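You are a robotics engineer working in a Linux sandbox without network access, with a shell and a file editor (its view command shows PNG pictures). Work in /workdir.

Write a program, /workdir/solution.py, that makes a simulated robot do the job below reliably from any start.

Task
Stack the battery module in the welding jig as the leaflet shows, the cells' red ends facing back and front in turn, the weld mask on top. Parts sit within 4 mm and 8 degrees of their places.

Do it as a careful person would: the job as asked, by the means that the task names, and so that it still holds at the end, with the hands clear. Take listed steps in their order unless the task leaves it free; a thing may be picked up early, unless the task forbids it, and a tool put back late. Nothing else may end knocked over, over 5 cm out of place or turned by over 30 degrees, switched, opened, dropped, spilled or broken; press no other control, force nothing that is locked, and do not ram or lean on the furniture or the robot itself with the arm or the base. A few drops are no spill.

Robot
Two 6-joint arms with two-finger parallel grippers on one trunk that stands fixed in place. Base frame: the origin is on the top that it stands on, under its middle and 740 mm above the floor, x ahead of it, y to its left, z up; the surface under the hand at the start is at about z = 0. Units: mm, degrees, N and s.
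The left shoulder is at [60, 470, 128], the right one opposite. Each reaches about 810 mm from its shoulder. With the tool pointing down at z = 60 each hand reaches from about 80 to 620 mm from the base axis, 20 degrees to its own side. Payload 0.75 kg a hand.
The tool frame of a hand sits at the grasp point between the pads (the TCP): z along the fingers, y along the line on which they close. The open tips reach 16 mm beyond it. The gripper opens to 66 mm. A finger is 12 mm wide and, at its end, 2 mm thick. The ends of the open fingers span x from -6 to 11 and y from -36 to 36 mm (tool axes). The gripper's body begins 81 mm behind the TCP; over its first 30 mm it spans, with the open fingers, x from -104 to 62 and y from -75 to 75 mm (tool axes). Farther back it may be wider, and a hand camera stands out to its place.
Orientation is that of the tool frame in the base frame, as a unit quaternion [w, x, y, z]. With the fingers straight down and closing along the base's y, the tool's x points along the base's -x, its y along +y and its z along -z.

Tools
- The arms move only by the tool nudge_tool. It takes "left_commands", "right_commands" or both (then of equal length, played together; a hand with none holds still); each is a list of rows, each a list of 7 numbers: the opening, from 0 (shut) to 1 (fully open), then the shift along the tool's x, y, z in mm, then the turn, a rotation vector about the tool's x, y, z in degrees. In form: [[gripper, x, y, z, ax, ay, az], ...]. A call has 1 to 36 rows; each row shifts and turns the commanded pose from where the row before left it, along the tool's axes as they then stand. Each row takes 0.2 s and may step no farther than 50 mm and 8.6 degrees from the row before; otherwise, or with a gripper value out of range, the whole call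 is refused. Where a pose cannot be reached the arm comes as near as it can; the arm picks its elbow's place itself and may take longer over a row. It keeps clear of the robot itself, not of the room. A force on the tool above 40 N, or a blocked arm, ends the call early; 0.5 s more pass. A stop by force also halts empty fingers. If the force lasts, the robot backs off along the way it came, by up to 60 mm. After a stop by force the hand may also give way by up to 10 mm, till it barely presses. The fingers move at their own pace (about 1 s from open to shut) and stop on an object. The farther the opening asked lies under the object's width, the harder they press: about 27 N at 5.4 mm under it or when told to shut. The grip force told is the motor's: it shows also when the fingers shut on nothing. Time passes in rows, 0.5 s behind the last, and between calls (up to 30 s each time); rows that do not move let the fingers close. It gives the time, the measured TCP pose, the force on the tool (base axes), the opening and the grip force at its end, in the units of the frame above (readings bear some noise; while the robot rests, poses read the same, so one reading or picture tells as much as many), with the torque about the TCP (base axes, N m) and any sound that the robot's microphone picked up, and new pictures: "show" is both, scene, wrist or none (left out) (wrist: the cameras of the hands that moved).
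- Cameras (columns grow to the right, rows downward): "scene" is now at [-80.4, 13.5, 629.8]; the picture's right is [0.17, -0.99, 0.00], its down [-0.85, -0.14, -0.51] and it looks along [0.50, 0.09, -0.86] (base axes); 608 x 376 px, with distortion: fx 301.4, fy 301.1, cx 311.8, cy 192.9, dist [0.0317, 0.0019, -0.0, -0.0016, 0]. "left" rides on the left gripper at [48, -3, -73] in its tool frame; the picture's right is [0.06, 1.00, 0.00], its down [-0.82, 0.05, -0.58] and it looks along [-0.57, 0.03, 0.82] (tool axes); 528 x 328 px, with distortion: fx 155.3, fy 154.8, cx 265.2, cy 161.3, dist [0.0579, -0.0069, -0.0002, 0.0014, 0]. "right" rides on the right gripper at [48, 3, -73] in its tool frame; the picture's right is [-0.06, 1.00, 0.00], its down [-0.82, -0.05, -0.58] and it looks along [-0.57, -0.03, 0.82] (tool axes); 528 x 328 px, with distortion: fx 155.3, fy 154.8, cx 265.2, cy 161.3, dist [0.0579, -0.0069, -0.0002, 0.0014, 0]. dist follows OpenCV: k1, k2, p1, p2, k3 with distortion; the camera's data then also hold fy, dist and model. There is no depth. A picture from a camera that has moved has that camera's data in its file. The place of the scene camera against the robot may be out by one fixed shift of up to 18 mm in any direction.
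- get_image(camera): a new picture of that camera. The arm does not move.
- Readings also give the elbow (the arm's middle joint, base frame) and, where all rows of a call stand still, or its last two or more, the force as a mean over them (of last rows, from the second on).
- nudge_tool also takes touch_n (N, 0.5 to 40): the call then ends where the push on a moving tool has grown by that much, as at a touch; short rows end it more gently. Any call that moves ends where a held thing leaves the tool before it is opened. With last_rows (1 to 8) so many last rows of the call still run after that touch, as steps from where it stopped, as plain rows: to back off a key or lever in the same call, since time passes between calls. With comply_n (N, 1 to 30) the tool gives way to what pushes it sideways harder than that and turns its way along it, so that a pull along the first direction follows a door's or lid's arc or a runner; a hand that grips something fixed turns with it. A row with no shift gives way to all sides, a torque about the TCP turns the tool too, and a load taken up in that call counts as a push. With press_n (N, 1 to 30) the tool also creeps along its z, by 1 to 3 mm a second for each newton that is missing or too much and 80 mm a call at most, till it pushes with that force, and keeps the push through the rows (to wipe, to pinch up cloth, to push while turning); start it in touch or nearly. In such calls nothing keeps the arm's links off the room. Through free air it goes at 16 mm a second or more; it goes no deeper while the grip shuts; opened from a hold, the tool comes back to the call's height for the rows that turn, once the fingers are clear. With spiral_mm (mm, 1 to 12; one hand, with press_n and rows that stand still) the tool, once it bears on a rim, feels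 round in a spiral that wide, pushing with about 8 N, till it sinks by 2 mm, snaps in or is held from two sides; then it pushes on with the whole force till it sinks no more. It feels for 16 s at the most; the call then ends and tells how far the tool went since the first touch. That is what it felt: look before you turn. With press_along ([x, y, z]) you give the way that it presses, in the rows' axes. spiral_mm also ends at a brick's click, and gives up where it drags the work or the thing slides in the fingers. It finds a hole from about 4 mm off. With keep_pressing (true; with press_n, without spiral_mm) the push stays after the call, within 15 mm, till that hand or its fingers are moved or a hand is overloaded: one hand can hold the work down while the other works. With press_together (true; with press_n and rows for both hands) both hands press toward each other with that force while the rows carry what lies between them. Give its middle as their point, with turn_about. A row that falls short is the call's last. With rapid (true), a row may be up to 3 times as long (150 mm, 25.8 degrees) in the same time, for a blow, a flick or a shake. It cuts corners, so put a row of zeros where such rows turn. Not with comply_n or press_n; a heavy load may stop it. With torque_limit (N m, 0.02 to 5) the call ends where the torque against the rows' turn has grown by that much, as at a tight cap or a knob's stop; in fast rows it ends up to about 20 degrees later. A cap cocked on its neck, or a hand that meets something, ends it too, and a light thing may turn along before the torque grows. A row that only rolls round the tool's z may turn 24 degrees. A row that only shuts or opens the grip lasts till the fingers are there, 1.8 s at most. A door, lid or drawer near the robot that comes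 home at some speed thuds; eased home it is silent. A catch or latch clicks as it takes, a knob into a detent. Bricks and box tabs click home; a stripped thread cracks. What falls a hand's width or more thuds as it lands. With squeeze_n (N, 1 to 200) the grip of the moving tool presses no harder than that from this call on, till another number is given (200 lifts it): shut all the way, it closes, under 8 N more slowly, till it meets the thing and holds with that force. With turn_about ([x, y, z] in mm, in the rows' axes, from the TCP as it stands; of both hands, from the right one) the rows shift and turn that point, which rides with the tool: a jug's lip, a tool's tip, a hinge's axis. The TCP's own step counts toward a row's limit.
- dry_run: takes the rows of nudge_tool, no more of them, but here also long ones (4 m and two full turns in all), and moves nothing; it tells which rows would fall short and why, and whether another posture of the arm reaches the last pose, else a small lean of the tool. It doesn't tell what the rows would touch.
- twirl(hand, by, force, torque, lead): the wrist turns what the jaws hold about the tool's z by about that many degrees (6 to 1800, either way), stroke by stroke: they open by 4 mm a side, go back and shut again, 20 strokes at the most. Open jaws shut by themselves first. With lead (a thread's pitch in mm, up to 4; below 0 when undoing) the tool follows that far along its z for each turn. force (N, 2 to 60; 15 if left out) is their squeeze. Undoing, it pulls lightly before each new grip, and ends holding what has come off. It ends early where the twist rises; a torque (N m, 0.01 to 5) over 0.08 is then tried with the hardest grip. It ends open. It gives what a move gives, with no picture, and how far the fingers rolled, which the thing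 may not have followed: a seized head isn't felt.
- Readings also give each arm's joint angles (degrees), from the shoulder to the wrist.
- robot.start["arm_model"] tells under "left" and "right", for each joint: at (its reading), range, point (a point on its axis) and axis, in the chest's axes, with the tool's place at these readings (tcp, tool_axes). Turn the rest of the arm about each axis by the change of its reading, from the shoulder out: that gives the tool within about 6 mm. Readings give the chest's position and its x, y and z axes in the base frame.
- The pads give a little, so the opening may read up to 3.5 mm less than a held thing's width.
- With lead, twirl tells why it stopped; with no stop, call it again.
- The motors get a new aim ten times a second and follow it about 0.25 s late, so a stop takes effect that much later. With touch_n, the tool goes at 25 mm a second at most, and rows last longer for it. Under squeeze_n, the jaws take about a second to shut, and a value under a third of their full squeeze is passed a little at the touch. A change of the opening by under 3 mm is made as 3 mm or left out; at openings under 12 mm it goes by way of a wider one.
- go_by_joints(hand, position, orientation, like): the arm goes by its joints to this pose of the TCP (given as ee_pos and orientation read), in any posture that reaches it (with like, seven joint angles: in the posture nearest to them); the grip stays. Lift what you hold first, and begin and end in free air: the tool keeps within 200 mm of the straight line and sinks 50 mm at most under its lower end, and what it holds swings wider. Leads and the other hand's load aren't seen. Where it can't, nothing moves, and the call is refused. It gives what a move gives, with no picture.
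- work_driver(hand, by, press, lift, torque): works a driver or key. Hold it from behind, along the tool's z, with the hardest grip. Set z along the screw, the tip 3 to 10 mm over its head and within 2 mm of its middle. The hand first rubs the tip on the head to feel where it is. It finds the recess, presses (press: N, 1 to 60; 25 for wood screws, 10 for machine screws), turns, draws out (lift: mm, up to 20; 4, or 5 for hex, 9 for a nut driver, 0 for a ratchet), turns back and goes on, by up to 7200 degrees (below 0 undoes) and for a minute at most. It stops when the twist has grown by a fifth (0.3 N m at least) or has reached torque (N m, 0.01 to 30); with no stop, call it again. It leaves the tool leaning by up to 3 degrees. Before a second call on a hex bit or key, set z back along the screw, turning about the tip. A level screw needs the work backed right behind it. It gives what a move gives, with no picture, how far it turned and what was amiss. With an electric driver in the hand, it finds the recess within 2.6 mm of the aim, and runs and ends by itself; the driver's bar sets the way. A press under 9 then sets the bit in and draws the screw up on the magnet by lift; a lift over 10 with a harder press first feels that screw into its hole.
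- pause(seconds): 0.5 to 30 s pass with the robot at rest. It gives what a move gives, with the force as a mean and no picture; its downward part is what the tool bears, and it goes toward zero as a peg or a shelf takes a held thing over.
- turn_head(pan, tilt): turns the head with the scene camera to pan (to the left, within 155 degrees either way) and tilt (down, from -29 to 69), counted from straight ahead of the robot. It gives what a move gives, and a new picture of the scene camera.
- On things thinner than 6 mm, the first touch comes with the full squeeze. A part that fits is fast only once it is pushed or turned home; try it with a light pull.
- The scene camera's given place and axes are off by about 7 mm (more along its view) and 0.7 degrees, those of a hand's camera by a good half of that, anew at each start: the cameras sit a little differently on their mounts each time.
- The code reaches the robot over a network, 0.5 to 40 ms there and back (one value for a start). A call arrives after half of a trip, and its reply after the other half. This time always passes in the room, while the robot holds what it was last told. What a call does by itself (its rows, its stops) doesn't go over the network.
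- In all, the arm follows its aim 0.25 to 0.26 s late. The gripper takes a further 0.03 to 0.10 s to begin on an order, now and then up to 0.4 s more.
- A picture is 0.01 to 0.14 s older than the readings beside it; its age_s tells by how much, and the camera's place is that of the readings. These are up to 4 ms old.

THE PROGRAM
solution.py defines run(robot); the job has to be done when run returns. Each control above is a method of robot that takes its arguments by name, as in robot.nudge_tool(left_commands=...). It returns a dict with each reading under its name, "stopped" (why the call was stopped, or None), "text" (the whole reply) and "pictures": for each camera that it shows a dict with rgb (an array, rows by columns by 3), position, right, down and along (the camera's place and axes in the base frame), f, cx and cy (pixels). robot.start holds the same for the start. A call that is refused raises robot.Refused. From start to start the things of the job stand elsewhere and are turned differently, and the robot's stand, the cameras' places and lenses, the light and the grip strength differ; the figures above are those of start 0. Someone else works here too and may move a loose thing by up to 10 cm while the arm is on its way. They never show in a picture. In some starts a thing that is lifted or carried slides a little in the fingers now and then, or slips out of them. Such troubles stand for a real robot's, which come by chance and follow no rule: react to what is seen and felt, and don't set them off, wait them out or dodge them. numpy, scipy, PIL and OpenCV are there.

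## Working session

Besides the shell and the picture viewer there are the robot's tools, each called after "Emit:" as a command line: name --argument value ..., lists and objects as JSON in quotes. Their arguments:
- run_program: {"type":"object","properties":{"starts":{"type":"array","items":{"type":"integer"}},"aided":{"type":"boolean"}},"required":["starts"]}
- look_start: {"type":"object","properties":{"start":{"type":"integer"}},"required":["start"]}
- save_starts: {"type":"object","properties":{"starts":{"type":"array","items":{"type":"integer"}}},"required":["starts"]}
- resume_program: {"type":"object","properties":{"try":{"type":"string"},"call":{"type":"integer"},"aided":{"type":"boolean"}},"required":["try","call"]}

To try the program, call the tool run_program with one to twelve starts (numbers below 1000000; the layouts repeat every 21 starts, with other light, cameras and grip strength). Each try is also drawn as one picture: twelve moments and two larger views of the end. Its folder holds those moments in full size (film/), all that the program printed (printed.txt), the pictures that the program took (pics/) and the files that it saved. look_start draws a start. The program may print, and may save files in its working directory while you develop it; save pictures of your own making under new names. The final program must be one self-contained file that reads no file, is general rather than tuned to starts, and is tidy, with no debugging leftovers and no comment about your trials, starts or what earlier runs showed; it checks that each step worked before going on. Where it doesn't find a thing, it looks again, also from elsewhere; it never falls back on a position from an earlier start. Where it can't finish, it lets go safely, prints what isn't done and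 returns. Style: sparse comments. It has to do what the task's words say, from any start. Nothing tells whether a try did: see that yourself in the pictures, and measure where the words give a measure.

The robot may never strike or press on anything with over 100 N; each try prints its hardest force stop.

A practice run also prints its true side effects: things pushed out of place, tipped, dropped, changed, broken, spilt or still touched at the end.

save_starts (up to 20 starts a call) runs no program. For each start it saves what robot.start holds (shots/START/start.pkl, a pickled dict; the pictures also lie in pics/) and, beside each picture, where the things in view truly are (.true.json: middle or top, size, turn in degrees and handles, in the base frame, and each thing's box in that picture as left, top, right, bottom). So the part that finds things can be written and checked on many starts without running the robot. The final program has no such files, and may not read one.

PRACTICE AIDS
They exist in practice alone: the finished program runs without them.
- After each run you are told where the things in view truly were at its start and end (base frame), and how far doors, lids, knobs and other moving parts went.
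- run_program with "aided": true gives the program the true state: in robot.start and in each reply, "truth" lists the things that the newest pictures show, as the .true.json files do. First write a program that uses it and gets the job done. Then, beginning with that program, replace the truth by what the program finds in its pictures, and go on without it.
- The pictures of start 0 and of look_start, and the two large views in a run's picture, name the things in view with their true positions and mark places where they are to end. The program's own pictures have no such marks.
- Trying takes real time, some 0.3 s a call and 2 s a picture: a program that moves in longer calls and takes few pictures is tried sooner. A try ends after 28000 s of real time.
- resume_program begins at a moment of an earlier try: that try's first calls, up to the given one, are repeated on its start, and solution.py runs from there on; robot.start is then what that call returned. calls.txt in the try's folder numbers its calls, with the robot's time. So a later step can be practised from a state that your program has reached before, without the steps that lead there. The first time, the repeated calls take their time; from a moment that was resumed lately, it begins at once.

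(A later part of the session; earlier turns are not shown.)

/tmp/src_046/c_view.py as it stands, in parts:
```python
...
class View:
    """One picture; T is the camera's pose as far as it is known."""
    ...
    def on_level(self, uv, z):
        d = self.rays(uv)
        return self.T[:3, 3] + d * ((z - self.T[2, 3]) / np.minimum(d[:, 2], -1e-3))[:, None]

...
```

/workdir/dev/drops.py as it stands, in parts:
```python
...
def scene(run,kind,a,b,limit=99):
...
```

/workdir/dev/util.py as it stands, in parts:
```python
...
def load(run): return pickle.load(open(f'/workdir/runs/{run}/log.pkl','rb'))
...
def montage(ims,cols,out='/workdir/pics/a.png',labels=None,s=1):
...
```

Emit:
run_program --starts '[145,146,147,148,149,150,151,152,153,154,155,156]'

```text
start 145: the program ran to its end; ended at 1409 s after 1020 calls; force stops 0; side effects: none; picture: runs/046_start145/film.png
truly, at the start (base frame, mm): small battery cell middle [345.0, 320.0, 65.0], turned -98.0 degrees; small battery cell middle [335.0, 258.0, 65.0], turned -98.0 degrees; small battery cell middle [326.0, 197.0, 65.0], turned -98.0 degrees; small battery cell middle [447.0, 304.0, 65.0], turned -98.0 degrees; small battery cell middle [438.0, 243.0, 65.0], turned -98.0 degrees; small battery cell middle [429.0, 182.0, 65.0], turned -98.0 degrees; insulating plate middle [327.0, -211.0, 57.0], turned -82.0 degrees; insulating plate middle [332.0, -246.0, 57.0], turned -82.0 degrees; insulating plate middle [336.0, -282.0, 57.0], turned -82.0 degrees; insulating plate middle [341.0, -318.0, 57.0], turned -82.0 degrees; insulating plate middle [346.0, -353.0, 57.0], turned -82.0 degrees; link carrier middle [219.0, -345.0, 7.0], turned -92.0 degrees; cell link middle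 [371.0, -546.0, 8.0], turned 75.0 degrees; cell link middle [431.0, 16.0, 8.0], turned 123.0 degrees; cell link middle [380.0, -25.0, 8.0], turned 112.0 degrees; cell link middle [386.0, -89.0, 8.0], turned 17.0 degrees
truly, at the end (base frame, mm): small battery cell middle [248.0, 51.0, 72.0], turned -90.0 degrees; small battery cell middle [248.0, -14.0, 72.0], turned -90.0 degrees; small battery cell middle [248.0, -78.0, 72.0], turned -90.0 degrees; small battery cell middle [248.0, 18.0, 72.0], turned 90.0 degrees; small battery cell middle [248.0, -47.0, 72.0], turned 90.0 degrees; small battery cell middle [248.0, -111.0, 72.0], turned 90.0 degrees; insulating plate middle [248.0, -94.0, 63.0], turned -90.0 degrees; insulating plate middle [248.0, -62.0, 63.0], turned -90.0 degrees; insulating plate middle [248.0, -30.0, 63.0], turned -90.0 degrees; insulating plate middle [248.0, 2.0, 63.0], turned -90.0 degrees; insulating plate middle [248.0, 34.0, 63.0], turned 90.0 degrees; link carrier middle [248.0, -29.0, 127.0], turned -90.0 degrees; cell link middle [230.0, -63.0, 132.0], turned 91.0 degrees; cell link middle [230.0, 2.0, 132.0], turned 90.0 degrees; cell link middle [266.0, -31.0, 132.0], turned -90.0 degrees; black end lug middle [230.0, 67.0, 132.0], turned -89.0 degrees

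start 146: the program ran to its end; ended at 1578 s after 1061 calls; force stops 0; side effects: none; picture: runs/046_start146/film.png
truly, at the start (base frame, mm): small battery cell middle [321.0, 436.0, 65.0], turned -87.0 degrees; small battery cell middle [325.0, 374.0, 65.0], turned -87.0 degrees; small battery cell middle [328.0, 312.0, 65.0], turned -87.0 degrees; small battery cell middle [425.0, 441.0, 65.0], turned -87.0 degrees; small battery cell middle [428.0, 380.0, 65.0], turned -87.0 degrees; small battery cell middle [432.0, 318.0, 65.0], turned -87.0 degrees; insulating plate middle [396.0, -112.0, 57.0], turned -85.0 degrees; insulating plate middle [399.0, -148.0, 57.0], turned -85.0 degrees; insulating plate middle [402.0, -184.0, 57.0], turned -85.0 degrees; insulating plate middle [405.0, -220.0, 57.0], turned -85.0 degrees; insulating plate middle [408.0, -256.0, 57.0], turned -85.0 degrees; link carrier middle [161.0, -256.0, 7.0], turned 143.0 degrees; cell link middle [397.0, -38.0, 8.0], turned -55.0 degrees; cell link middle [421.0, -323.0, 8.0], turned 84.0 degrees; cell link middle [338.0, 116.0, 8.0], turned 93.0 degrees; cell link middle [312.0, -179.0, 8.0], turned -120.0 degrees
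truly, at the end (base frame, mm): small battery cell middle [248.0, 150.0, 72.0], turned -90.0 degrees; small battery cell middle [248.0, 87.0, 72.0], turned -90.0 degrees; small battery cell middle [248.0, 21.0, 72.0], turned -90.0 degrees; small battery cell middle [248.0, 119.0, 72.0], turned 90.0 degrees; small battery cell middle [248.0, 55.0, 72.0], turned 90.0 degrees; small battery cell middle [248.0, -10.0, 72.0], turned 90.0 degrees; insulating plate middle [247.0, 103.0, 63.0], turned -90.0 degrees; insulating plate middle [247.0, 134.0, 63.0], turned -90.0 degrees; link carrier middle [248.0, 70.0, 127.0], turned -90.0 degrees; cell link middle [230.0, 38.0, 132.0], turned -90.0 degrees; cell link middle [229.0, 103.0, 132.0], turned -90.0 degrees; black end lug middle [229.0, 167.0, 132.0], turned -89.0 degrees; red end lug middle [231.0, -26.0, 132.0], turned -90.0 degrees; weld mask middle [248.0, 71.0, 148.0], turned -90.0 degrees; foam cell tray middle [372.0, 376.0, 11.0], turned -87.0 degrees; slotted rack middle [402.0, -185.0, 15.0], turned -85.0 degrees
Trying again, because the left arm stopped: stopped in row 1 (left hand): the held thing left the tool; the commanded pose is now the measured one.

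start 147: the program ran to its end; ended at 1895 s after 1158 calls; force stops 0; side effects: none; picture: runs/046_start147/film.png
truly, at the start (base frame, mm): small battery cell middle [363.0, 453.0, 65.0], turned -88.0 degrees; small battery cell middle [365.0, 391.0, 65.0], turned -88.0 degrees; small battery cell middle [368.0, 329.0, 65.0], turned -88.0 degrees; small battery cell middle [467.0, 457.0, 65.0], turned -88.0 degrees; small battery cell middle [469.0, 395.0, 65.0], turned -88.0 degrees; small battery cell middle [472.0, 333.0, 65.0], turned -88.0 degrees; insulating plate middle [412.0, -143.0, 57.0], turned -92.0 degrees; insulating plate middle [411.0, -179.0, 57.0], turned -92.0 degrees; insulating plate middle [410.0, -215.0, 57.0], turned -92.0 degrees; insulating plate middle [408.0, -251.0, 57.0], turned -92.0 degrees; insulating plate middle [407.0, -287.0, 57.0], turned -92.0 degrees; link carrier middle [169.0, -305.0, 7.0], turned -166.0 degrees; cell link middle [319.0, 43.0, 8.0], turned 73.0 degrees; cell link middle [434.0, 15.0, 8.0], turned -130.0 degrees; cell link middle [259.0, -181.0, 8.0], turned 126.0 degrees; cell link middle [417.0, -82.0, 8.0], turned 140.0 degrees
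truly, at the end (base frame, mm): small battery cell middle [248.0, 150.0, 72.0], turned -90.0 degrees; small battery cell middle [248.0, 86.0, 72.0], turned -90.0 degrees; small battery cell middle [248.0, 21.0, 72.0], turned -90.0 degrees; small battery cell middle [248.0, 118.0, 72.0], turned 90.0 degrees; small battery cell middle [248.0, 53.0, 72.0], turned 90.0 degrees; small battery cell middle [249.0, -10.0, 72.0], turned 90.0 degrees; insulating plate middle [248.0, 38.0, 63.0], turned 90.0 degrees; insulating plate middle [248.0, 70.0, 63.0], turned -90.0 degrees; insulating plate middle [248.0, 102.0, 63.0], turned -90.0 degrees; insulating plate middle [248.0, 135.0, 63.0], turned -90.0 degrees; link carrier middle [248.0, 70.0, 127.0], turned -90.0 degrees; cell link middle [230.0, 102.0, 132.0], turned 90.0 degrees; cell link middle [265.0, 133.0, 132.0], turned 91.0 degrees; cell link middle [267.0, 70.0, 132.0], turned 90.0 degrees; cell link middle [266.0, 6.0, 132.0], turned -89.0 degrees; cell link middle [230.0, 36.0, 132.0], turned -90.0 degrees
Trying again, because the left arm stopped: left hand out of reach, approached as far as the arm can.
Trying again, because no red link was found.
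Trying again, because no red link was found.
Stopped because no red link was found. Not placed: red link, mask.

start 148: the program ran to its end; ended at 1708 s after 1262 calls; force stops 0; side effects: none; picture: runs/046_start148/film.png
truly, at the start (base frame, mm): small battery cell middle [281.0, 269.0, 65.0], turned -89.0 degrees; small battery cell middle [282.0, 207.0, 65.0], turned -89.0 degrees; small battery cell middle [283.0, 145.0, 65.0], turned -89.0 degrees; small battery cell middle [385.0, 271.0, 65.0], turned -89.0 degrees; small battery cell middle [386.0, 209.0, 65.0], turned -89.0 degrees; small battery cell middle [387.0, 147.0, 65.0], turned -89.0 degrees; insulating plate middle [286.0, -351.0, 57.0], turned -78.0 degrees; insulating plate middle [293.0, -386.0, 57.0], turned -78.0 degrees; insulating plate middle [301.0, -421.0, 57.0], turned -78.0 degrees; insulating plate middle [309.0, -456.0, 57.0], turned -78.0 degrees; insulating plate middle [316.0, -491.0, 57.0], turned -78.0 degrees; link carrier middle [191.0, -376.0, 7.0], turned -91.0 degrees; cell link middle [386.0, -36.0, 8.0], turned -144.0 degrees; cell link middle [342.0, -172.0, 8.0], turned -67.0 degrees; cell link middle [503.0, -391.0, 8.0], turned -136.0 degrees; cell link middle [110.0, -357.0, 8.0], turned 158.0 degrees
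truly, at the end (base frame, mm): small battery cell middle [198.0, 0.0, 72.0], turned -90.0 degrees; small battery cell middle [198.0, -64.0, 72.0], turned -90.0 degrees; small battery cell middle [198.0, -32.0, 72.0], turned 90.0 degrees; small battery cell middle [198.0, -128.0, 72.0], turned -90.0 degrees; small battery cell middle [198.0, -96.0, 72.0], turned 90.0 degrees; small battery cell middle [198.0, -161.0, 72.0], turned 90.0 degrees; insulating plate middle [199.0, -112.0, 63.0], turned -90.0 degrees; insulating plate middle [197.0, -48.0, 63.0], turned -90.0 degrees; insulating plate middle [198.0, -16.0, 63.0], turned -90.0 degrees; insulating plate middle [199.0, -80.0, 63.0], turned -90.0 degrees; insulating plate middle [199.0, -144.0, 63.0], turned -90.0 degrees; link carrier middle [198.0, -79.0, 127.0], turned -90.0 degrees; cell link middle [180.0, -48.0, 132.0], turned 90.0 degrees; cell link middle [181.0, -112.0, 132.0], turned -90.0 degrees; black end lug middle [181.0, 16.0, 132.0], turned -90.0 degrees; red end lug middle [180.0, -176.0, 132.0], turned -90.0 degrees

start 149: the program ran to its end; ended at 1490 s after 1201 calls; force stops 0; side effects: none; picture: runs/046_start149/film.png
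truly, at the start (base frame, mm): small battery cell middle [290.0, 306.0, 65.0], turned -87.0 degrees; small battery cell middle [293.0, 244.0, 65.0], turned -87.0 degrees; small battery cell middle [297.0, 182.0, 65.0], turned -87.0 degrees; small battery cell middle [394.0, 312.0, 65.0], turned -87.0 degrees; small battery cell middle [397.0, 250.0, 65.0], turned -87.0 degrees; small battery cell middle [401.0, 188.0, 65.0], turned -87.0 degrees; insulating plate middle [386.0, -238.0, 57.0], turned -93.0 degrees; insulating plate middle [384.0, -274.0, 57.0], turned -93.0 degrees; insulating plate middle [382.0, -310.0, 57.0], turned -93.0 degrees; insulating plate middle [380.0, -346.0, 57.0], turned -93.0 degrees; insulating plate middle [379.0, -382.0, 57.0], turned -93.0 degrees; link carrier middle [109.0, -287.0, 7.0], turned -37.0 degrees; cell link middle [65.0, 48.0, 8.0], turned 91.0 degrees; cell link middle [350.0, 19.0, 8.0], turned 35.0 degrees; cell link middle [55.0, -138.0, 8.0], turned -151.0 degrees; cell link middle [328.0, -57.0, 8.0], turned 162.0 degrees
truly, at the end (base frame, mm): small battery cell middle [198.0, 50.0, 72.0], turned -90.0 degrees; small battery cell middle [198.0, -13.0, 72.0], turned -90.0 degrees; small battery cell middle [198.0, 19.0, 72.0], turned 90.0 degrees; small battery cell middle [198.0, -78.0, 72.0], turned -90.0 degrees; small battery cell middle [198.0, -46.0, 72.0], turned 90.0 degrees; small battery cell middle [198.0, -110.0, 72.0], turned 90.0 degrees; insulating plate middle [198.0, -95.0, 63.0], turned 90.0 degrees; insulating plate middle [197.0, -62.0, 63.0], turned 90.0 degrees; insulating plate middle [198.0, -30.0, 63.0], turned 90.0 degrees; insulating plate middle [198.0, 3.0, 63.0], turned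 90.0 degrees; insulating plate middle [198.0, 35.0, 63.0], turned 90.0 degrees; link carrier middle [198.0, -29.0, 127.0], turned -90.0 degrees; cell link middle [180.0, -61.0, 132.0], turned -90.0 degrees; cell link middle [180.0, 2.0, 132.0], turned -90.0 degrees; black end lug middle [179.0, 66.0, 132.0], turned -90.0 degrees; red end lug middle [181.0, -126.0, 132.0], turned -90.0 degrees

start 150: the program ran to its end; ended at 1948 s after 1380 calls; force stops 0; side effects: none; picture: runs/046_start150/film.png
truly, at the start (base frame, mm): small battery cell middle [341.0, 406.0, 65.0], turned -93.0 degrees; small battery cell middle [338.0, 344.0, 65.0], turned -93.0 degrees; small battery cell middle [334.0, 282.0, 65.0], turned -93.0 degrees; small battery cell middle [445.0, 400.0, 65.0], turned -93.0 degrees; small battery cell middle [442.0, 338.0, 65.0], turned -93.0 degrees; small battery cell middle [438.0, 276.0, 65.0], turned -93.0 degrees; insulating plate middle [402.0, -177.0, 57.0], turned -88.0 degrees; insulating plate middle [403.0, -213.0, 57.0], turned -88.0 degrees; insulating plate middle [405.0, -249.0, 57.0], turned -88.0 degrees; insulating plate middle [406.0, -285.0, 57.0], turned -88.0 degrees; insulating plate middle [408.0, -321.0, 57.0], turned -88.0 degrees; link carrier middle [201.0, -285.0, 7.0], turned -91.0 degrees; cell link middle [488.0, -261.0, 8.0], turned -132.0 degrees; cell link middle [33.0, -178.0, 8.0], turned -73.0 degrees; cell link middle [316.0, -309.0, 8.0], turned 180.0 degrees; cell link middle [377.0, -16.0, 8.0], turned -33.0 degrees
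truly, at the end (base frame, mm): small battery cell middle [248.0, 101.0, 72.0], turned -90.0 degrees; small battery cell middle [248.0, 37.0, 72.0], turned -90.0 degrees; small battery cell middle [248.0, -28.0, 72.0], turned -90.0 degrees; small battery cell middle [248.0, 68.0, 72.0], turned 90.0 degrees; small battery cell middle [248.0, 4.0, 72.0], turned 90.0 degrees; small battery cell middle [248.0, -61.0, 72.0], turned 90.0 degrees; insulating plate middle [249.0, -45.0, 63.0], turned -90.0 degrees; insulating plate middle [248.0, -12.0, 63.0], turned -90.0 degrees; insulating plate middle [248.0, 20.0, 63.0], turned -90.0 degrees; insulating plate middle [248.0, 84.0, 63.0], turned -90.0 degrees; insulating plate middle [248.0, 52.0, 63.0], turned 90.0 degrees; link carrier middle [249.0, 20.0, 127.0], turned -90.0 degrees; cell link middle [231.0, -12.0, 132.0], turned 90.0 degrees; cell link middle [231.0, 53.0, 132.0], turned 90.0 degrees; black end lug middle [230.0, 116.0, 132.0], turned -90.0 degrees; red end lug middle [231.0, -76.0, 132.0], turned -90.0 degrees
Trying again, because the plate is not where it should be.

start 151: the program ran to its end; ended at 1772 s after 1439 calls; force stops 0; side effects: none; picture: runs/046_start151/film.png
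truly, at the start (base frame, mm): small battery cell middle [334.0, 304.0, 65.0], turned -102.0 degrees; small battery cell middle [321.0, 243.0, 65.0], turned -102.0 degrees; small battery cell middle [308.0, 183.0, 65.0], turned -102.0 degrees; small battery cell middle [436.0, 282.0, 65.0], turned -102.0 degrees; small battery cell middle [423.0, 221.0, 65.0], turned -102.0 degrees; small battery cell middle [410.0, 161.0, 65.0], turned -102.0 degrees; insulating plate middle [347.0, -229.0, 57.0], turned -79.0 degrees; insulating plate middle [354.0, -264.0, 57.0], turned -79.0 degrees; insulating plate middle [361.0, -300.0, 57.0], turned -79.0 degrees; insulating plate middle [368.0, -335.0, 57.0], turned -79.0 degrees; insulating plate middle [375.0, -370.0, 57.0], turned -79.0 degrees; link carrier middle [228.0, -343.0, 7.0], turned -92.0 degrees; cell link middle [126.0, -231.0, 8.0], turned 127.0 degrees; cell link middle [282.0, -511.0, 8.0], turned 31.0 degrees; cell link middle [136.0, -53.0, 8.0], turned 89.0 degrees; cell link middle [110.0, -335.0, 8.0], turned 80.0 degrees
truly, at the end (base frame, mm): small battery cell middle [248.0, 51.0, 72.0], turned -90.0 degrees; small battery cell middle [248.0, -15.0, 72.0], turned -90.0 degrees; small battery cell middle [248.0, -79.0, 72.0], turned -90.0 degrees; small battery cell middle [248.0, 18.0, 72.0], turned 90.0 degrees; small battery cell middle [248.0, -47.0, 72.0], turned 90.0 degrees; small battery cell middle [249.0, -111.0, 72.0], turned 90.0 degrees; insulating plate middle [248.0, -94.0, 63.0], turned -90.0 degrees; insulating plate middle [248.0, -63.0, 63.0], turned -90.0 degrees; insulating plate middle [248.0, -30.0, 63.0], turned -90.0 degrees; insulating plate middle [248.0, 2.0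, 63.0], turned -90.0 degrees; insulating plate middle [249.0, 34.0, 63.0], turned 90.0 degrees; link carrier middle [248.0, -30.0, 127.0], turned -90.0 degrees; cell link middle [231.0, -63.0, 132.0], turned 90.0 degrees; cell link middle [230.0, 3.0, 132.0], turned -91.0 degrees; black end lug middle [231.0, 66.0, 132.0], turned -89.0 degrees; red end lug middle [231.0, -127.0, 132.0], turned 90.0 degrees
Trying again, because the left arm stopped: left hand out of reach, approached as far as the arm can.
Trying again, because the left arm stopped: left hand out of reach, approached as far as the arm can.

start 152: the program ran to its end; ended at 1530 s after 1000 calls; force stops 0; side effects: none; picture: runs/046_start152/film.png
truly, at the start (base frame, mm): small battery cell middle [341.0, 343.0, 65.0], turned -93.0 degrees; small battery cell middle [337.0, 281.0, 65.0], turned -93.0 degrees; small battery cell middle [333.0, 219.0, 65.0], turned -93.0 degrees; small battery cell middle [445.0, 337.0, 65.0], turned -93.0 degrees; small battery cell middle [441.0, 275.0, 65.0], turned -93.0 degrees; small battery cell middle [437.0, 213.0, 65.0], turned -93.0 degrees; insulating plate middle [397.0, -176.0, 57.0], turned -90.0 degrees; insulating plate middle [397.0, -212.0, 57.0], turned -90.0 degrees; insulating plate middle [397.0, -248.0, 57.0], turned -90.0 degrees; insulating plate middle [397.0, -284.0, 57.0], turned -90.0 degrees; insulating plate middle [397.0, -320.0, 57.0], turned -90.0 degrees; link carrier middle [113.0, -260.0, 7.0], turned -85.0 degrees; cell link middle [442.0, 50.0, 8.0], turned 142.0 degrees; cell link middle [132.0, 114.0, 8.0], turned -99.0 degrees; cell link middle [382.0, -35.0, 8.0], turned 141.0 degrees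; cell link middle [418.0, -102.0, 8.0], turned -51.0 degrees
truly, at the end (base frame, mm): small battery cell middle [248.0, 100.0, 72.0], turned -90.0 degrees; small battery cell middle [248.0, 37.0, 72.0], turned -90.0 degrees; small battery cell middle [248.0, -29.0, 72.0], turned -90.0 degrees; small battery cell middle [248.0, 68.0, 72.0], turned 90.0 degrees; small battery cell middle [249.0, 4.0, 72.0], turned 90.0 degrees; small battery cell middle [248.0, -60.0, 72.0], turned 90.0 degrees; insulating plate middle [248.0, -44.0, 63.0], turned -90.0 degrees; insulating plate middle [248.0, -12.0, 63.0], turned -90.0 degrees; insulating plate middle [248.0, 20.0, 63.0], turned -90.0 degrees; insulating plate middle [248.0, 52.0, 63.0], turned 90.0 degrees; insulating plate middle [248.0, 85.0, 63.0], turned -90.0 degrees; link carrier middle [248.0, 20.0, 127.0], turned -90.0 degrees; cell link middle [231.0, -13.0, 132.0], turned 90.0 degrees; cell link middle [230.0, 51.0, 132.0], turned -90.0 degrees; black end lug middle [230.0, 116.0, 132.0], turned -89.0 degrees; red end lug middle [230.0, -76.0, 132.0], turned 90.0 degrees
Trying again, because the link is not where it should be.

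start 153: the program ran to its end; ended at 1698 s after 1189 calls; force stops 0; side effects: none; picture: runs/046_start153/film.png
truly, at the start (base frame, mm): small battery cell middle [318.0, 310.0, 65.0], turned -85.0 degrees; small battery cell middle [323.0, 249.0, 65.0], turned -85.0 degrees; small battery cell middle [328.0, 187.0, 65.0], turned -85.0 degrees; small battery cell middle [421.0, 319.0, 65.0], turned -85.0 degrees; small battery cell middle [427.0, 258.0, 65.0], turned -85.0 degrees; small battery cell middle [432.0, 196.0, 65.0], turned -85.0 degrees; insulating plate middle [408.0, -236.0, 57.0], turned -77.0 degrees; insulating plate middle [416.0, -271.0, 57.0], turned -77.0 degrees; insulating plate middle [423.0, -306.0, 57.0], turned -77.0 degrees; insulating plate middle [431.0, -341.0, 57.0], turned -77.0 degrees; insulating plate middle [439.0, -376.0, 57.0], turned -77.0 degrees; link carrier middle [61.0, -275.0, 7.0], turned 88.0 degrees; cell link middle [146.0, -80.0, 8.0], turned -151.0 degrees; cell link middle [383.0, -18.0, 8.0], turned -57.0 degrees; cell link middle [345.0, -135.0, 8.0], turned -80.0 degrees; cell link middle [354.0, -552.0, 8.0], turned -128.0 degrees
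truly, at the end (base frame, mm): small battery cell middle [248.0, 51.0, 72.0], turned -90.0 degrees; small battery cell middle [248.0, -13.0, 72.0], turned -90.0 degrees; small battery cell middle [248.0, 19.0, 72.0], turned 90.0 degrees; small battery cell middle [248.0, -78.0, 72.0], turned -90.0 degrees; small battery cell middle [248.0, -47.0, 72.0], turned 90.0 degrees; small battery cell middle [248.0, -110.0, 72.0], turned 90.0 degrees; insulating plate middle [247.0, -94.0, 63.0], turned -90.0 degrees; insulating plate middle [249.0, -62.0, 63.0], turned -90.0 degrees; insulating plate middle [248.0, -30.0, 63.0], turned -90.0 degrees; insulating plate middle [248.0, 2.0, 63.0], turned -90.0 degrees; insulating plate middle [248.0, 35.0, 63.0], turned 90.0 degrees; link carrier middle [248.0, -30.0, 127.0], turned -90.0 degrees; cell link middle [231.0, 2.0, 132.0], turned 90.0 degrees; cell link middle [230.0, -62.0, 132.0], turned -90.0 degrees; black end lug middle [230.0, 66.0, 132.0], turned -90.0 degrees; red end lug middle [229.0, -126.0, 132.0], turned -90.0 degrees
Trying again, because the left arm stopped: stopped in row 1 (left hand): the held thing left the tool; the commanded pose is now the measured one.
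Trying again, because the link is not where it should be.

start 154: the program ran to its end; ended at 1746 s after 1142 calls; force stops 0; side effects: none; picture: runs/046_start154/film.png
truly, at the start (base frame, mm): small battery cell middle [318.0, 434.0, 65.0], turned -91.0 degrees; small battery cell middle [317.0, 372.0, 65.0], turned -91.0 degrees; small battery cell middle [317.0, 310.0, 65.0], turned -91.0 degrees; small battery cell middle [422.0, 433.0, 65.0], turned -91.0 degrees; small battery cell middle [421.0, 371.0, 65.0], turned -91.0 degrees; small battery cell middle [421.0, 309.0, 65.0], turned -91.0 degrees; insulating plate middle [416.0, -117.0, 57.0], turned -85.0 degrees; insulating plate middle [419.0, -153.0, 57.0], turned -85.0 degrees; insulating plate middle [422.0, -189.0, 57.0], turned -85.0 degrees; insulating plate middle [426.0, -224.0, 57.0], turned -85.0 degrees; insulating plate middle [429.0, -260.0, 57.0], turned -85.0 degrees; link carrier middle [51.0, -242.0, 7.0], turned -98.0 degrees; cell link middle [400.0, -1.0, 8.0], turned 92.0 degrees; cell link middle [375.0, -446.0, 8.0], turned 170.0 degrees; cell link middle [389.0, 80.0, 8.0], turned 148.0 degrees; cell link middle [250.0, -163.0, 8.0], turned -36.0 degrees
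truly, at the end (base frame, mm): small battery cell middle [248.0, 150.0, 72.0], turned -90.0 degrees; small battery cell middle [249.0, 85.0, 72.0], turned -90.0 degrees; small battery cell middle [248.0, 22.0, 72.0], turned -90.0 degrees; small battery cell middle [248.0, 119.0, 72.0], turned 90.0 degrees; small battery cell middle [248.0, 54.0, 72.0], turned 90.0 degrees; small battery cell middle [249.0, -11.0, 72.0], turned 90.0 degrees; insulating plate middle [248.0, 6.0, 63.0], turned -90.0 degrees; insulating plate middle [248.0, 70.0, 63.0], turned 90.0 degrees; insulating plate middle [248.0, 102.0, 63.0], turned -90.0 degrees; insulating plate middle [248.0, 135.0, 63.0], turned -90.0 degrees; link carrier middle [248.0, 70.0, 127.0], turned -90.0 degrees; cell link middle [231.0, 102.0, 132.0], turned -90.0 degrees; cell link middle [267.0, 134.0, 132.0], turned -89.0 degrees; cell link middle [230.0, 38.0, 132.0], turned 90.0 degrees; black end lug middle [230.0, 166.0, 132.0], turned 90.0 degrees; red end lug middle [229.0, -26.0, 132.0], turned -90.0 degrees

start 155: the program ran to its end; ended at 1864 s after 1187 calls; force stops 0; side effects: none; picture: runs/046_start155/film.png
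truly, at the start (base frame, mm): small battery cell middle [320.0, 443.0, 65.0], turned -93.0 degrees; small battery cell middle [317.0, 381.0, 65.0], turned -93.0 degrees; small battery cell middle [314.0, 319.0, 65.0], turned -93.0 degrees; small battery cell middle [424.0, 438.0, 65.0], turned -93.0 degrees; small battery cell middle [421.0, 376.0, 65.0], turned -93.0 degrees; small battery cell middle [418.0, 314.0, 65.0], turned -93.0 degrees; insulating plate middle [362.0, -179.0, 57.0], turned -71.0 degrees; insulating plate middle [374.0, -213.0, 57.0], turned -71.0 degrees; insulating plate middle [386.0, -247.0, 57.0], turned -71.0 degrees; insulating plate middle [397.0, -281.0, 57.0], turned -71.0 degrees; insulating plate middle [409.0, -315.0, 57.0], turned -71.0 degrees; link carrier middle [213.0, -335.0, 7.0], turned 88.0 degrees; cell link middle [383.0, 76.0, 8.0], turned -180.0 degrees; cell link middle [417.0, 22.0, 8.0], turned 103.0 degrees; cell link middle [426.0, -393.0, 8.0], turned 164.0 degrees; cell link middle [357.0, -31.0, 8.0], turned 30.0 degrees
truly, at the end (base frame, mm): small battery cell middle [248.0, 151.0, 72.0], turned -90.0 degrees; small battery cell middle [248.0, 86.0, 72.0], turned -90.0 degrees; small battery cell middle [249.0, 21.0, 72.0], turned -90.0 degrees; small battery cell middle [248.0, 118.0, 72.0], turned 90.0 degrees; small battery cell middle [248.0, 54.0, 72.0], turned 90.0 degrees; small battery cell middle [249.0, -10.0, 72.0], turned 90.0 degrees; insulating plate middle [249.0, 38.0, 63.0], turned 90.0 degrees; insulating plate middle [248.0, 102.0, 63.0], turned -90.0 degrees; insulating plate middle [248.0, 135.0, 63.0], turned -90.0 degrees; link carrier middle [248.0, 71.0, 127.0], turned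 -90.0 degrees; cell link middle [267.0, 134.0, 132.0], turned -90.0 degrees; cell link middle [230.0, 103.0, 132.0], turned -91.0 degrees; cell link middle [230.0, 39.0, 132.0], turned -90.0 degrees; black end lug middle [229.0, 166.0, 132.0], turned -90.0 degrees; red end lug middle [231.0, -25.0, 132.0], turned -91.0 degrees; weld mask middle [248.0, 70.0, 148.0], turned -90.0 degrees

start 156: the program ran to its end; ended at 46 s after 16 calls; force stops 0; side effects: none; picture: runs/046_start156/film.png
truly, at the start (base frame, mm): small battery cell middle [225.0, 396.0, 65.0], turned -88.0 degrees; small battery cell middle [227.0, 334.0, 65.0], turned -88.0 degrees; small battery cell middle [229.0, 272.0, 65.0], turned -88.0 degrees; small battery cell middle [329.0, 399.0, 65.0], turned -88.0 degrees; small battery cell middle [331.0, 337.0, 65.0], turned -88.0 degrees; small battery cell middle [333.0, 275.0, 65.0], turned -88.0 degrees; insulating plate middle [308.0, -212.0, 57.0], turned -90.0 degrees; insulating plate middle [308.0, -248.0, 57.0], turned -90.0 degrees; insulating plate middle [308.0, -284.0, 57.0], turned -90.0 degrees; insulating plate middle [309.0, -320.0, 57.0], turned -90.0 degrees; insulating plate middle [309.0, -356.0, 57.0], turned -90.0 degrees; link carrier middle [275.0, -476.0, 7.0], turned -12.0 degrees; cell link middle [265.0, 60.0, 8.0], turned 44.0 degrees; cell link middle [426.0, -323.0, 8.0], turned -147.0 degrees; cell link middle [212.0, -189.0, 8.0], turned 103.0 degrees; cell link middle [51.0, -201.0, 8.0], turned 102.0 degrees
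truly, at the end (base frame, mm): small battery cell middle [225.0, 396.0, 65.0], turned -88.0 degrees; small battery cell middle [227.0, 334.0, 65.0], turned -88.0 degrees; small battery cell middle [229.0, 272.0, 65.0], turned -88.0 degrees; small battery cell middle [329.0, 399.0, 65.0], turned -88.0 degrees; small battery cell middle [331.0, 337.0, 65.0], turned -88.0 degrees; small battery cell middle [333.0, 275.0, 65.0], turned -88.0 degrees; insulating plate middle [308.0, -212.0, 57.0], turned -90.0 degrees; insulating plate middle [308.0, -248.0, 57.0], turned -90.0 degrees; insulating plate middle [308.0, -284.0, 57.0], turned -90.0 degrees; insulating plate middle [309.0, -320.0, 57.0], turned -90.0 degrees; insulating plate middle [309.0, -356.0, 57.0], turned -90.0 degrees; link carrier middle [275.0, -476.0, 7.0], turned -12.0 degrees; cell link middle [265.0, 60.0, 8.0], turned 44.0 degrees; cell link middle [426.0, -323.0, 8.0], turned -147.0 degrees; cell link middle [212.0, -189.0, 8.0], turned 103.0 degrees; cell link middle [51.0, -201.0, 8.0], turned 102.0 degrees
Stopped because the left hand does not see the jig. Not placed: all parts.
```

```bash
cd /workdir; cut -c1-160 runs/046_start156/calls.txt; ls runs/046_start156/pics; cat dev/core.py | head -70
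```

```text
1 3.6 s nudge_tool
2 8.2 s nudge_tool
3 9.3 s turn_head
4 12.1 s turn_head
5 15.2 s turn_head
6 22.6 s nudge_tool
7 23.3 s nudge_tool
8 26.8 s nudge_tool
9 27.5 s nudge_tool
10 31.7 s nudge_tool
11 32.4 s nudge_tool
12 38.1 s nudge_tool
13 38.8 s nudge_tool
14 40.3 s nudge_tool
15 41.4 s nudge_tool
16 46.1 s nudge_tool
000_left.json
000_left.png
000_right.json
000_right.png
000_scene.json
000_scene.png
004_scene.json
004_scene.png
005_scene.json
005_scene.png
006_scene.json
006_scene.png
009_left.json
009_left.png
011_left.json
011_left.png
014_left.json
014_left.png
017_left.json
017_left.png
import sys,pickle,json,time,glob
sys.path.insert(0,'/workdir/dev')
for f in sorted(glob.glob('/workdir/src/*.py')): exec(compile(open(f).read(),f,'exec'))
exec(open("/workdir/dev/hook.py").read())
from util import load,pics,montage,zoom,start,plot
np.set_printoptions(precision=2,suppress=True,linewidth=200)
exec(open('/workdir/dev/tools.py').read())
```

View /workdir/runs/046_start147/film.png

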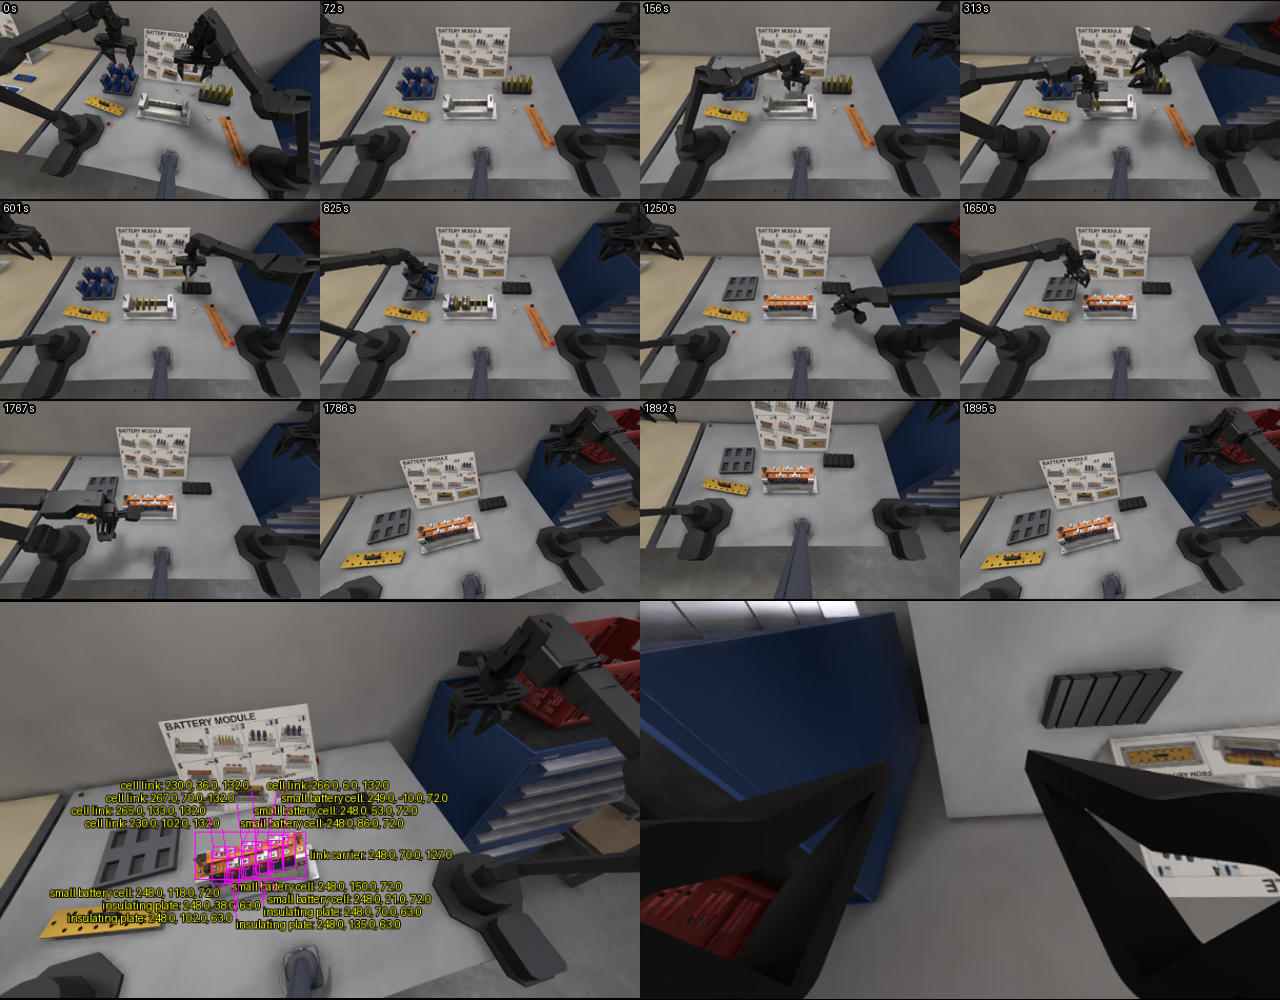

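```bash
cd /workdir/dev; cat util.py | head -60; ls ../runs/046_start147/pics | grep scene | grep png | tr '\n' ' '; cat > t_a.py <<'E'
from core import *
def rd(p): return cv2.imread(p)[:,:,::-1]
a=sorted(glob.glob('/workdir/runs/046_start147/pics/*scene.png'))
b=sorted(glob.glob('/workdir/runs/044_start126/pics/*scene.png'))
ims=[cv2.resize(rd(p)[20:200,200:480],(840,540),interpolation=cv2.INTER_CUBIC) for p in (a[1],a[-1],b[1],a[-2])]
montage(ims,2,labels=[a[1][-22:],a[-1][-22:],b[1][-22:],a[-2][-22:]])
E
python t_a.py
```

```text
import numpy as np, cv2, json, pickle
def K(p): return np.array([[p['f'],0,p['cx']],[0,p.get('fy',p['f']),p['cy']],[0,0,1.]])
def Rc(p): return np.array([p['right'],p['down'],p['along']],float).T
def ray(p,uv):
    uv=np.array(uv,float).reshape(-1,1,2)
    n=cv2.undistortPointsIter(uv,K(p),np.array(p['dist'],float),None,None,(3,50,1e-9)).reshape(-1,2)
    return np.c_[n,np.ones(len(n))]@Rc(p).T
def onz(p,uv,z=0):
    d=ray(p,uv);o=np.array(p['position'],float)
    return o+d*((z-o[2])/d[:,2])[:,None]
def proj(p,X):
    X=(np.array(X,float).reshape(-1,3)-np.array(p['position']))@Rc(p)
    return cv2.projectPoints(X,np.zeros(3),np.zeros(3),K(p),np.array(p['dist'],float))[0].reshape(-1,2)
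def start(i): return pickle.load(open(f'/workdir/shots/{i}/start.pkl','rb'))
def load(run): return pickle.load(open(f'/workdir/runs/{run}/log.pkl','rb'))
def pics(run): return {l['tag'][4:]:list(l['d']['pictures'].values())[0] for l in load(run) if l['tag'].startswith('pic_')}
def montage(ims,cols,out='/workdir/pics/a.png',labels=None,s=1):
    v=[]
    for i,im in enumerate(ims):
        im=np.ascontiguousarray(im[:,:,::-1])
        if s!=1: im=cv2.resize(im,None,fx=s,fy=s,interpolation=cv2.INTER_CUBIC if s>1 else cv2.INTER_AREA)
        if labels: cv2.putText(im,str(labels[i]),(5,im.shape[0]-8),0,.55,(0,255,255),1)
        v.append(im)
    while len(v)%cols: v.append(v[0]*0)
    cv2.imwrite(out,np.vstack([np.hstack(v[j:j+cols]) for j in range(0,len(v),cols)]))
def zoom(im,x,y,w,h,s,grid=20):
    c=cv2.resize(im[y:y+h,x:x+w],None,fx=s,fy=s,interpolation=cv2.INTER_CUBIC)
    for gx in range((x//grid+1)*grid,x+w,grid):
        X=int((gx-x+.5)*s);cv2.line(c,(X,0),(X,8),(255,0,255),1);cv2.putText(c,str(gx),(X-12,20),0,.4,(255,0,255),1)
    for gy in range((y//grid+1)*grid,y+h,grid):
        Y=int((gy-y+.5)*s);cv2.line(c,(0,Y),(8,Y),(255,0,255),1);cv2.putText(c,str(gy),(10,Y+4),0,.4,(255,0,255),1)
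    return c
def plot(series,title='',w=260,h=220):
    im=np.full((h,w,3),255,'uint8');X=np.concatenate([s[0] for s in series]);Y=np.concatenate([s[1] for s in series])
    x0,x1,y0,y1=X.min(),X.max()+1e-6,Y.min(),Y.max()+1e-6
    for (x,y),c in zip(series,[(255,0,0),(0,0,255),(0,150,0),(200,0,200),(0,150,150),(90,90,90)]):
        P=np.c_[40+(np.array(x)-x0)/(x1-x0)*(w-50),h-20-(np.array(y)-y0)/(y1-y0)*(h-40)].astype(np.int32)
        cv2.polylines(im,[P],False,c,1,cv2.LINE_AA)
        for p in P: cv2.circle(im,tuple(p.tolist()),2,c,-1)
    for t,p in ((f'{y1:.2f}',(0,24)),(f'{y0:.2f}',(0,h-20)),(f'{x0:.2f}',(30,h-4)),(f'{x1:.2f}',(w-45,h-4)),(title,(50,12))): cv2.putText(im,t,p,0,.4,(0,0,0),1)
    return im
000_scene.png 004_scene.png 005_scene.png 006_scene.png 037_scene.png 1055_scene.png 1108_scene.png 1109_scene.png 1110_scene.png 1111_scene.png 1164_scene.png 1165_scene.png 1166_scene.png 1167_scene.png 1220_scene.png 1221_scene.png 1222_scene.png 852_scene.png 
```

View /workdir/pics/a.png

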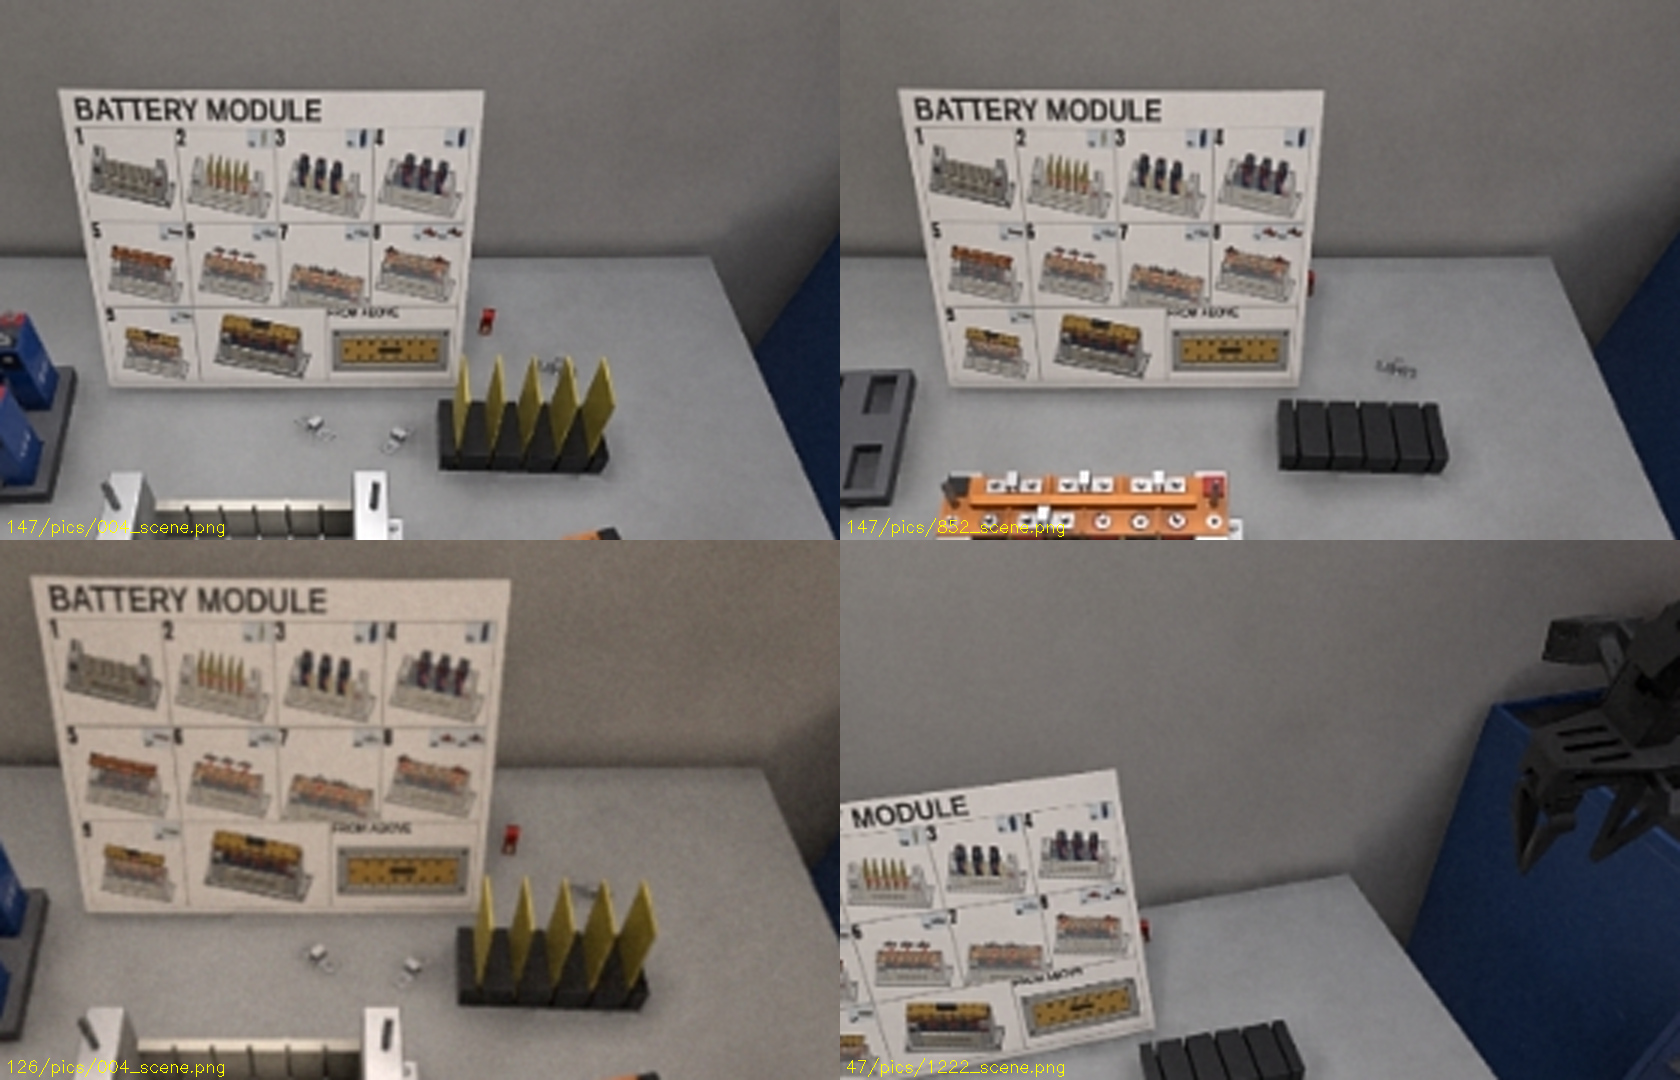

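```bash
cd /workdir/dev; cat > t_a.py <<'E'
from core import *
import util
def rd(p): return cv2.imread(p)[:,:,::-1]
def pic(p):
    d=json.load(open(p.replace('.png','.json'))); d['rgb']=rd(p); return d
R='/workdir/runs/046_start156/pics/'
print(json.load(open(R+'004_scene.json')))
fs=['004_scene','006_scene','009_left','011_left','014_left','017_left']
montage([cv2.resize(rd(R+f+'.png'),(560,348)) for f in fs],3,labels=fs)
R='/workdir/runs/046_start147/pics/'
for f,uv in (('004_scene',(200+487/3,20+321/3)),('852_scene',(200+(1308-840)/3,20+283/3)),('852_scene',(200+(1300-840)/3,20+387/3)),('852_scene',(200+(1450-840)/3,20+257/3))):
    print(f,View(pic(R+f+'.png')).on_level(uv,5))
E
python t_a.py
```

```text
{'position': [-77.3, -0.1, 631.7], 'right': [-0.001, -1.0, 0.0], 'down': [-0.8484, 0.0009, -0.5294], 'along': [0.5294, -0.0005, -0.8484], 'f': 252.2, 'cx': 311.8, 'cy': 192.9, 'fy': 251.8, 'dist': [0.0317, 0.0019, -0.0, -0.0016, 0], 'model': 'radial', 'age_s': 0.127}
004_scene [[ 622.36 -201.39    5.  ]]
852_scene [[ 697.42 -184.14    5.  ]]
852_scene [[ 505.94 -154.63    5.  ]]
852_scene [[ 750.23 -389.52    5.  ]]
```

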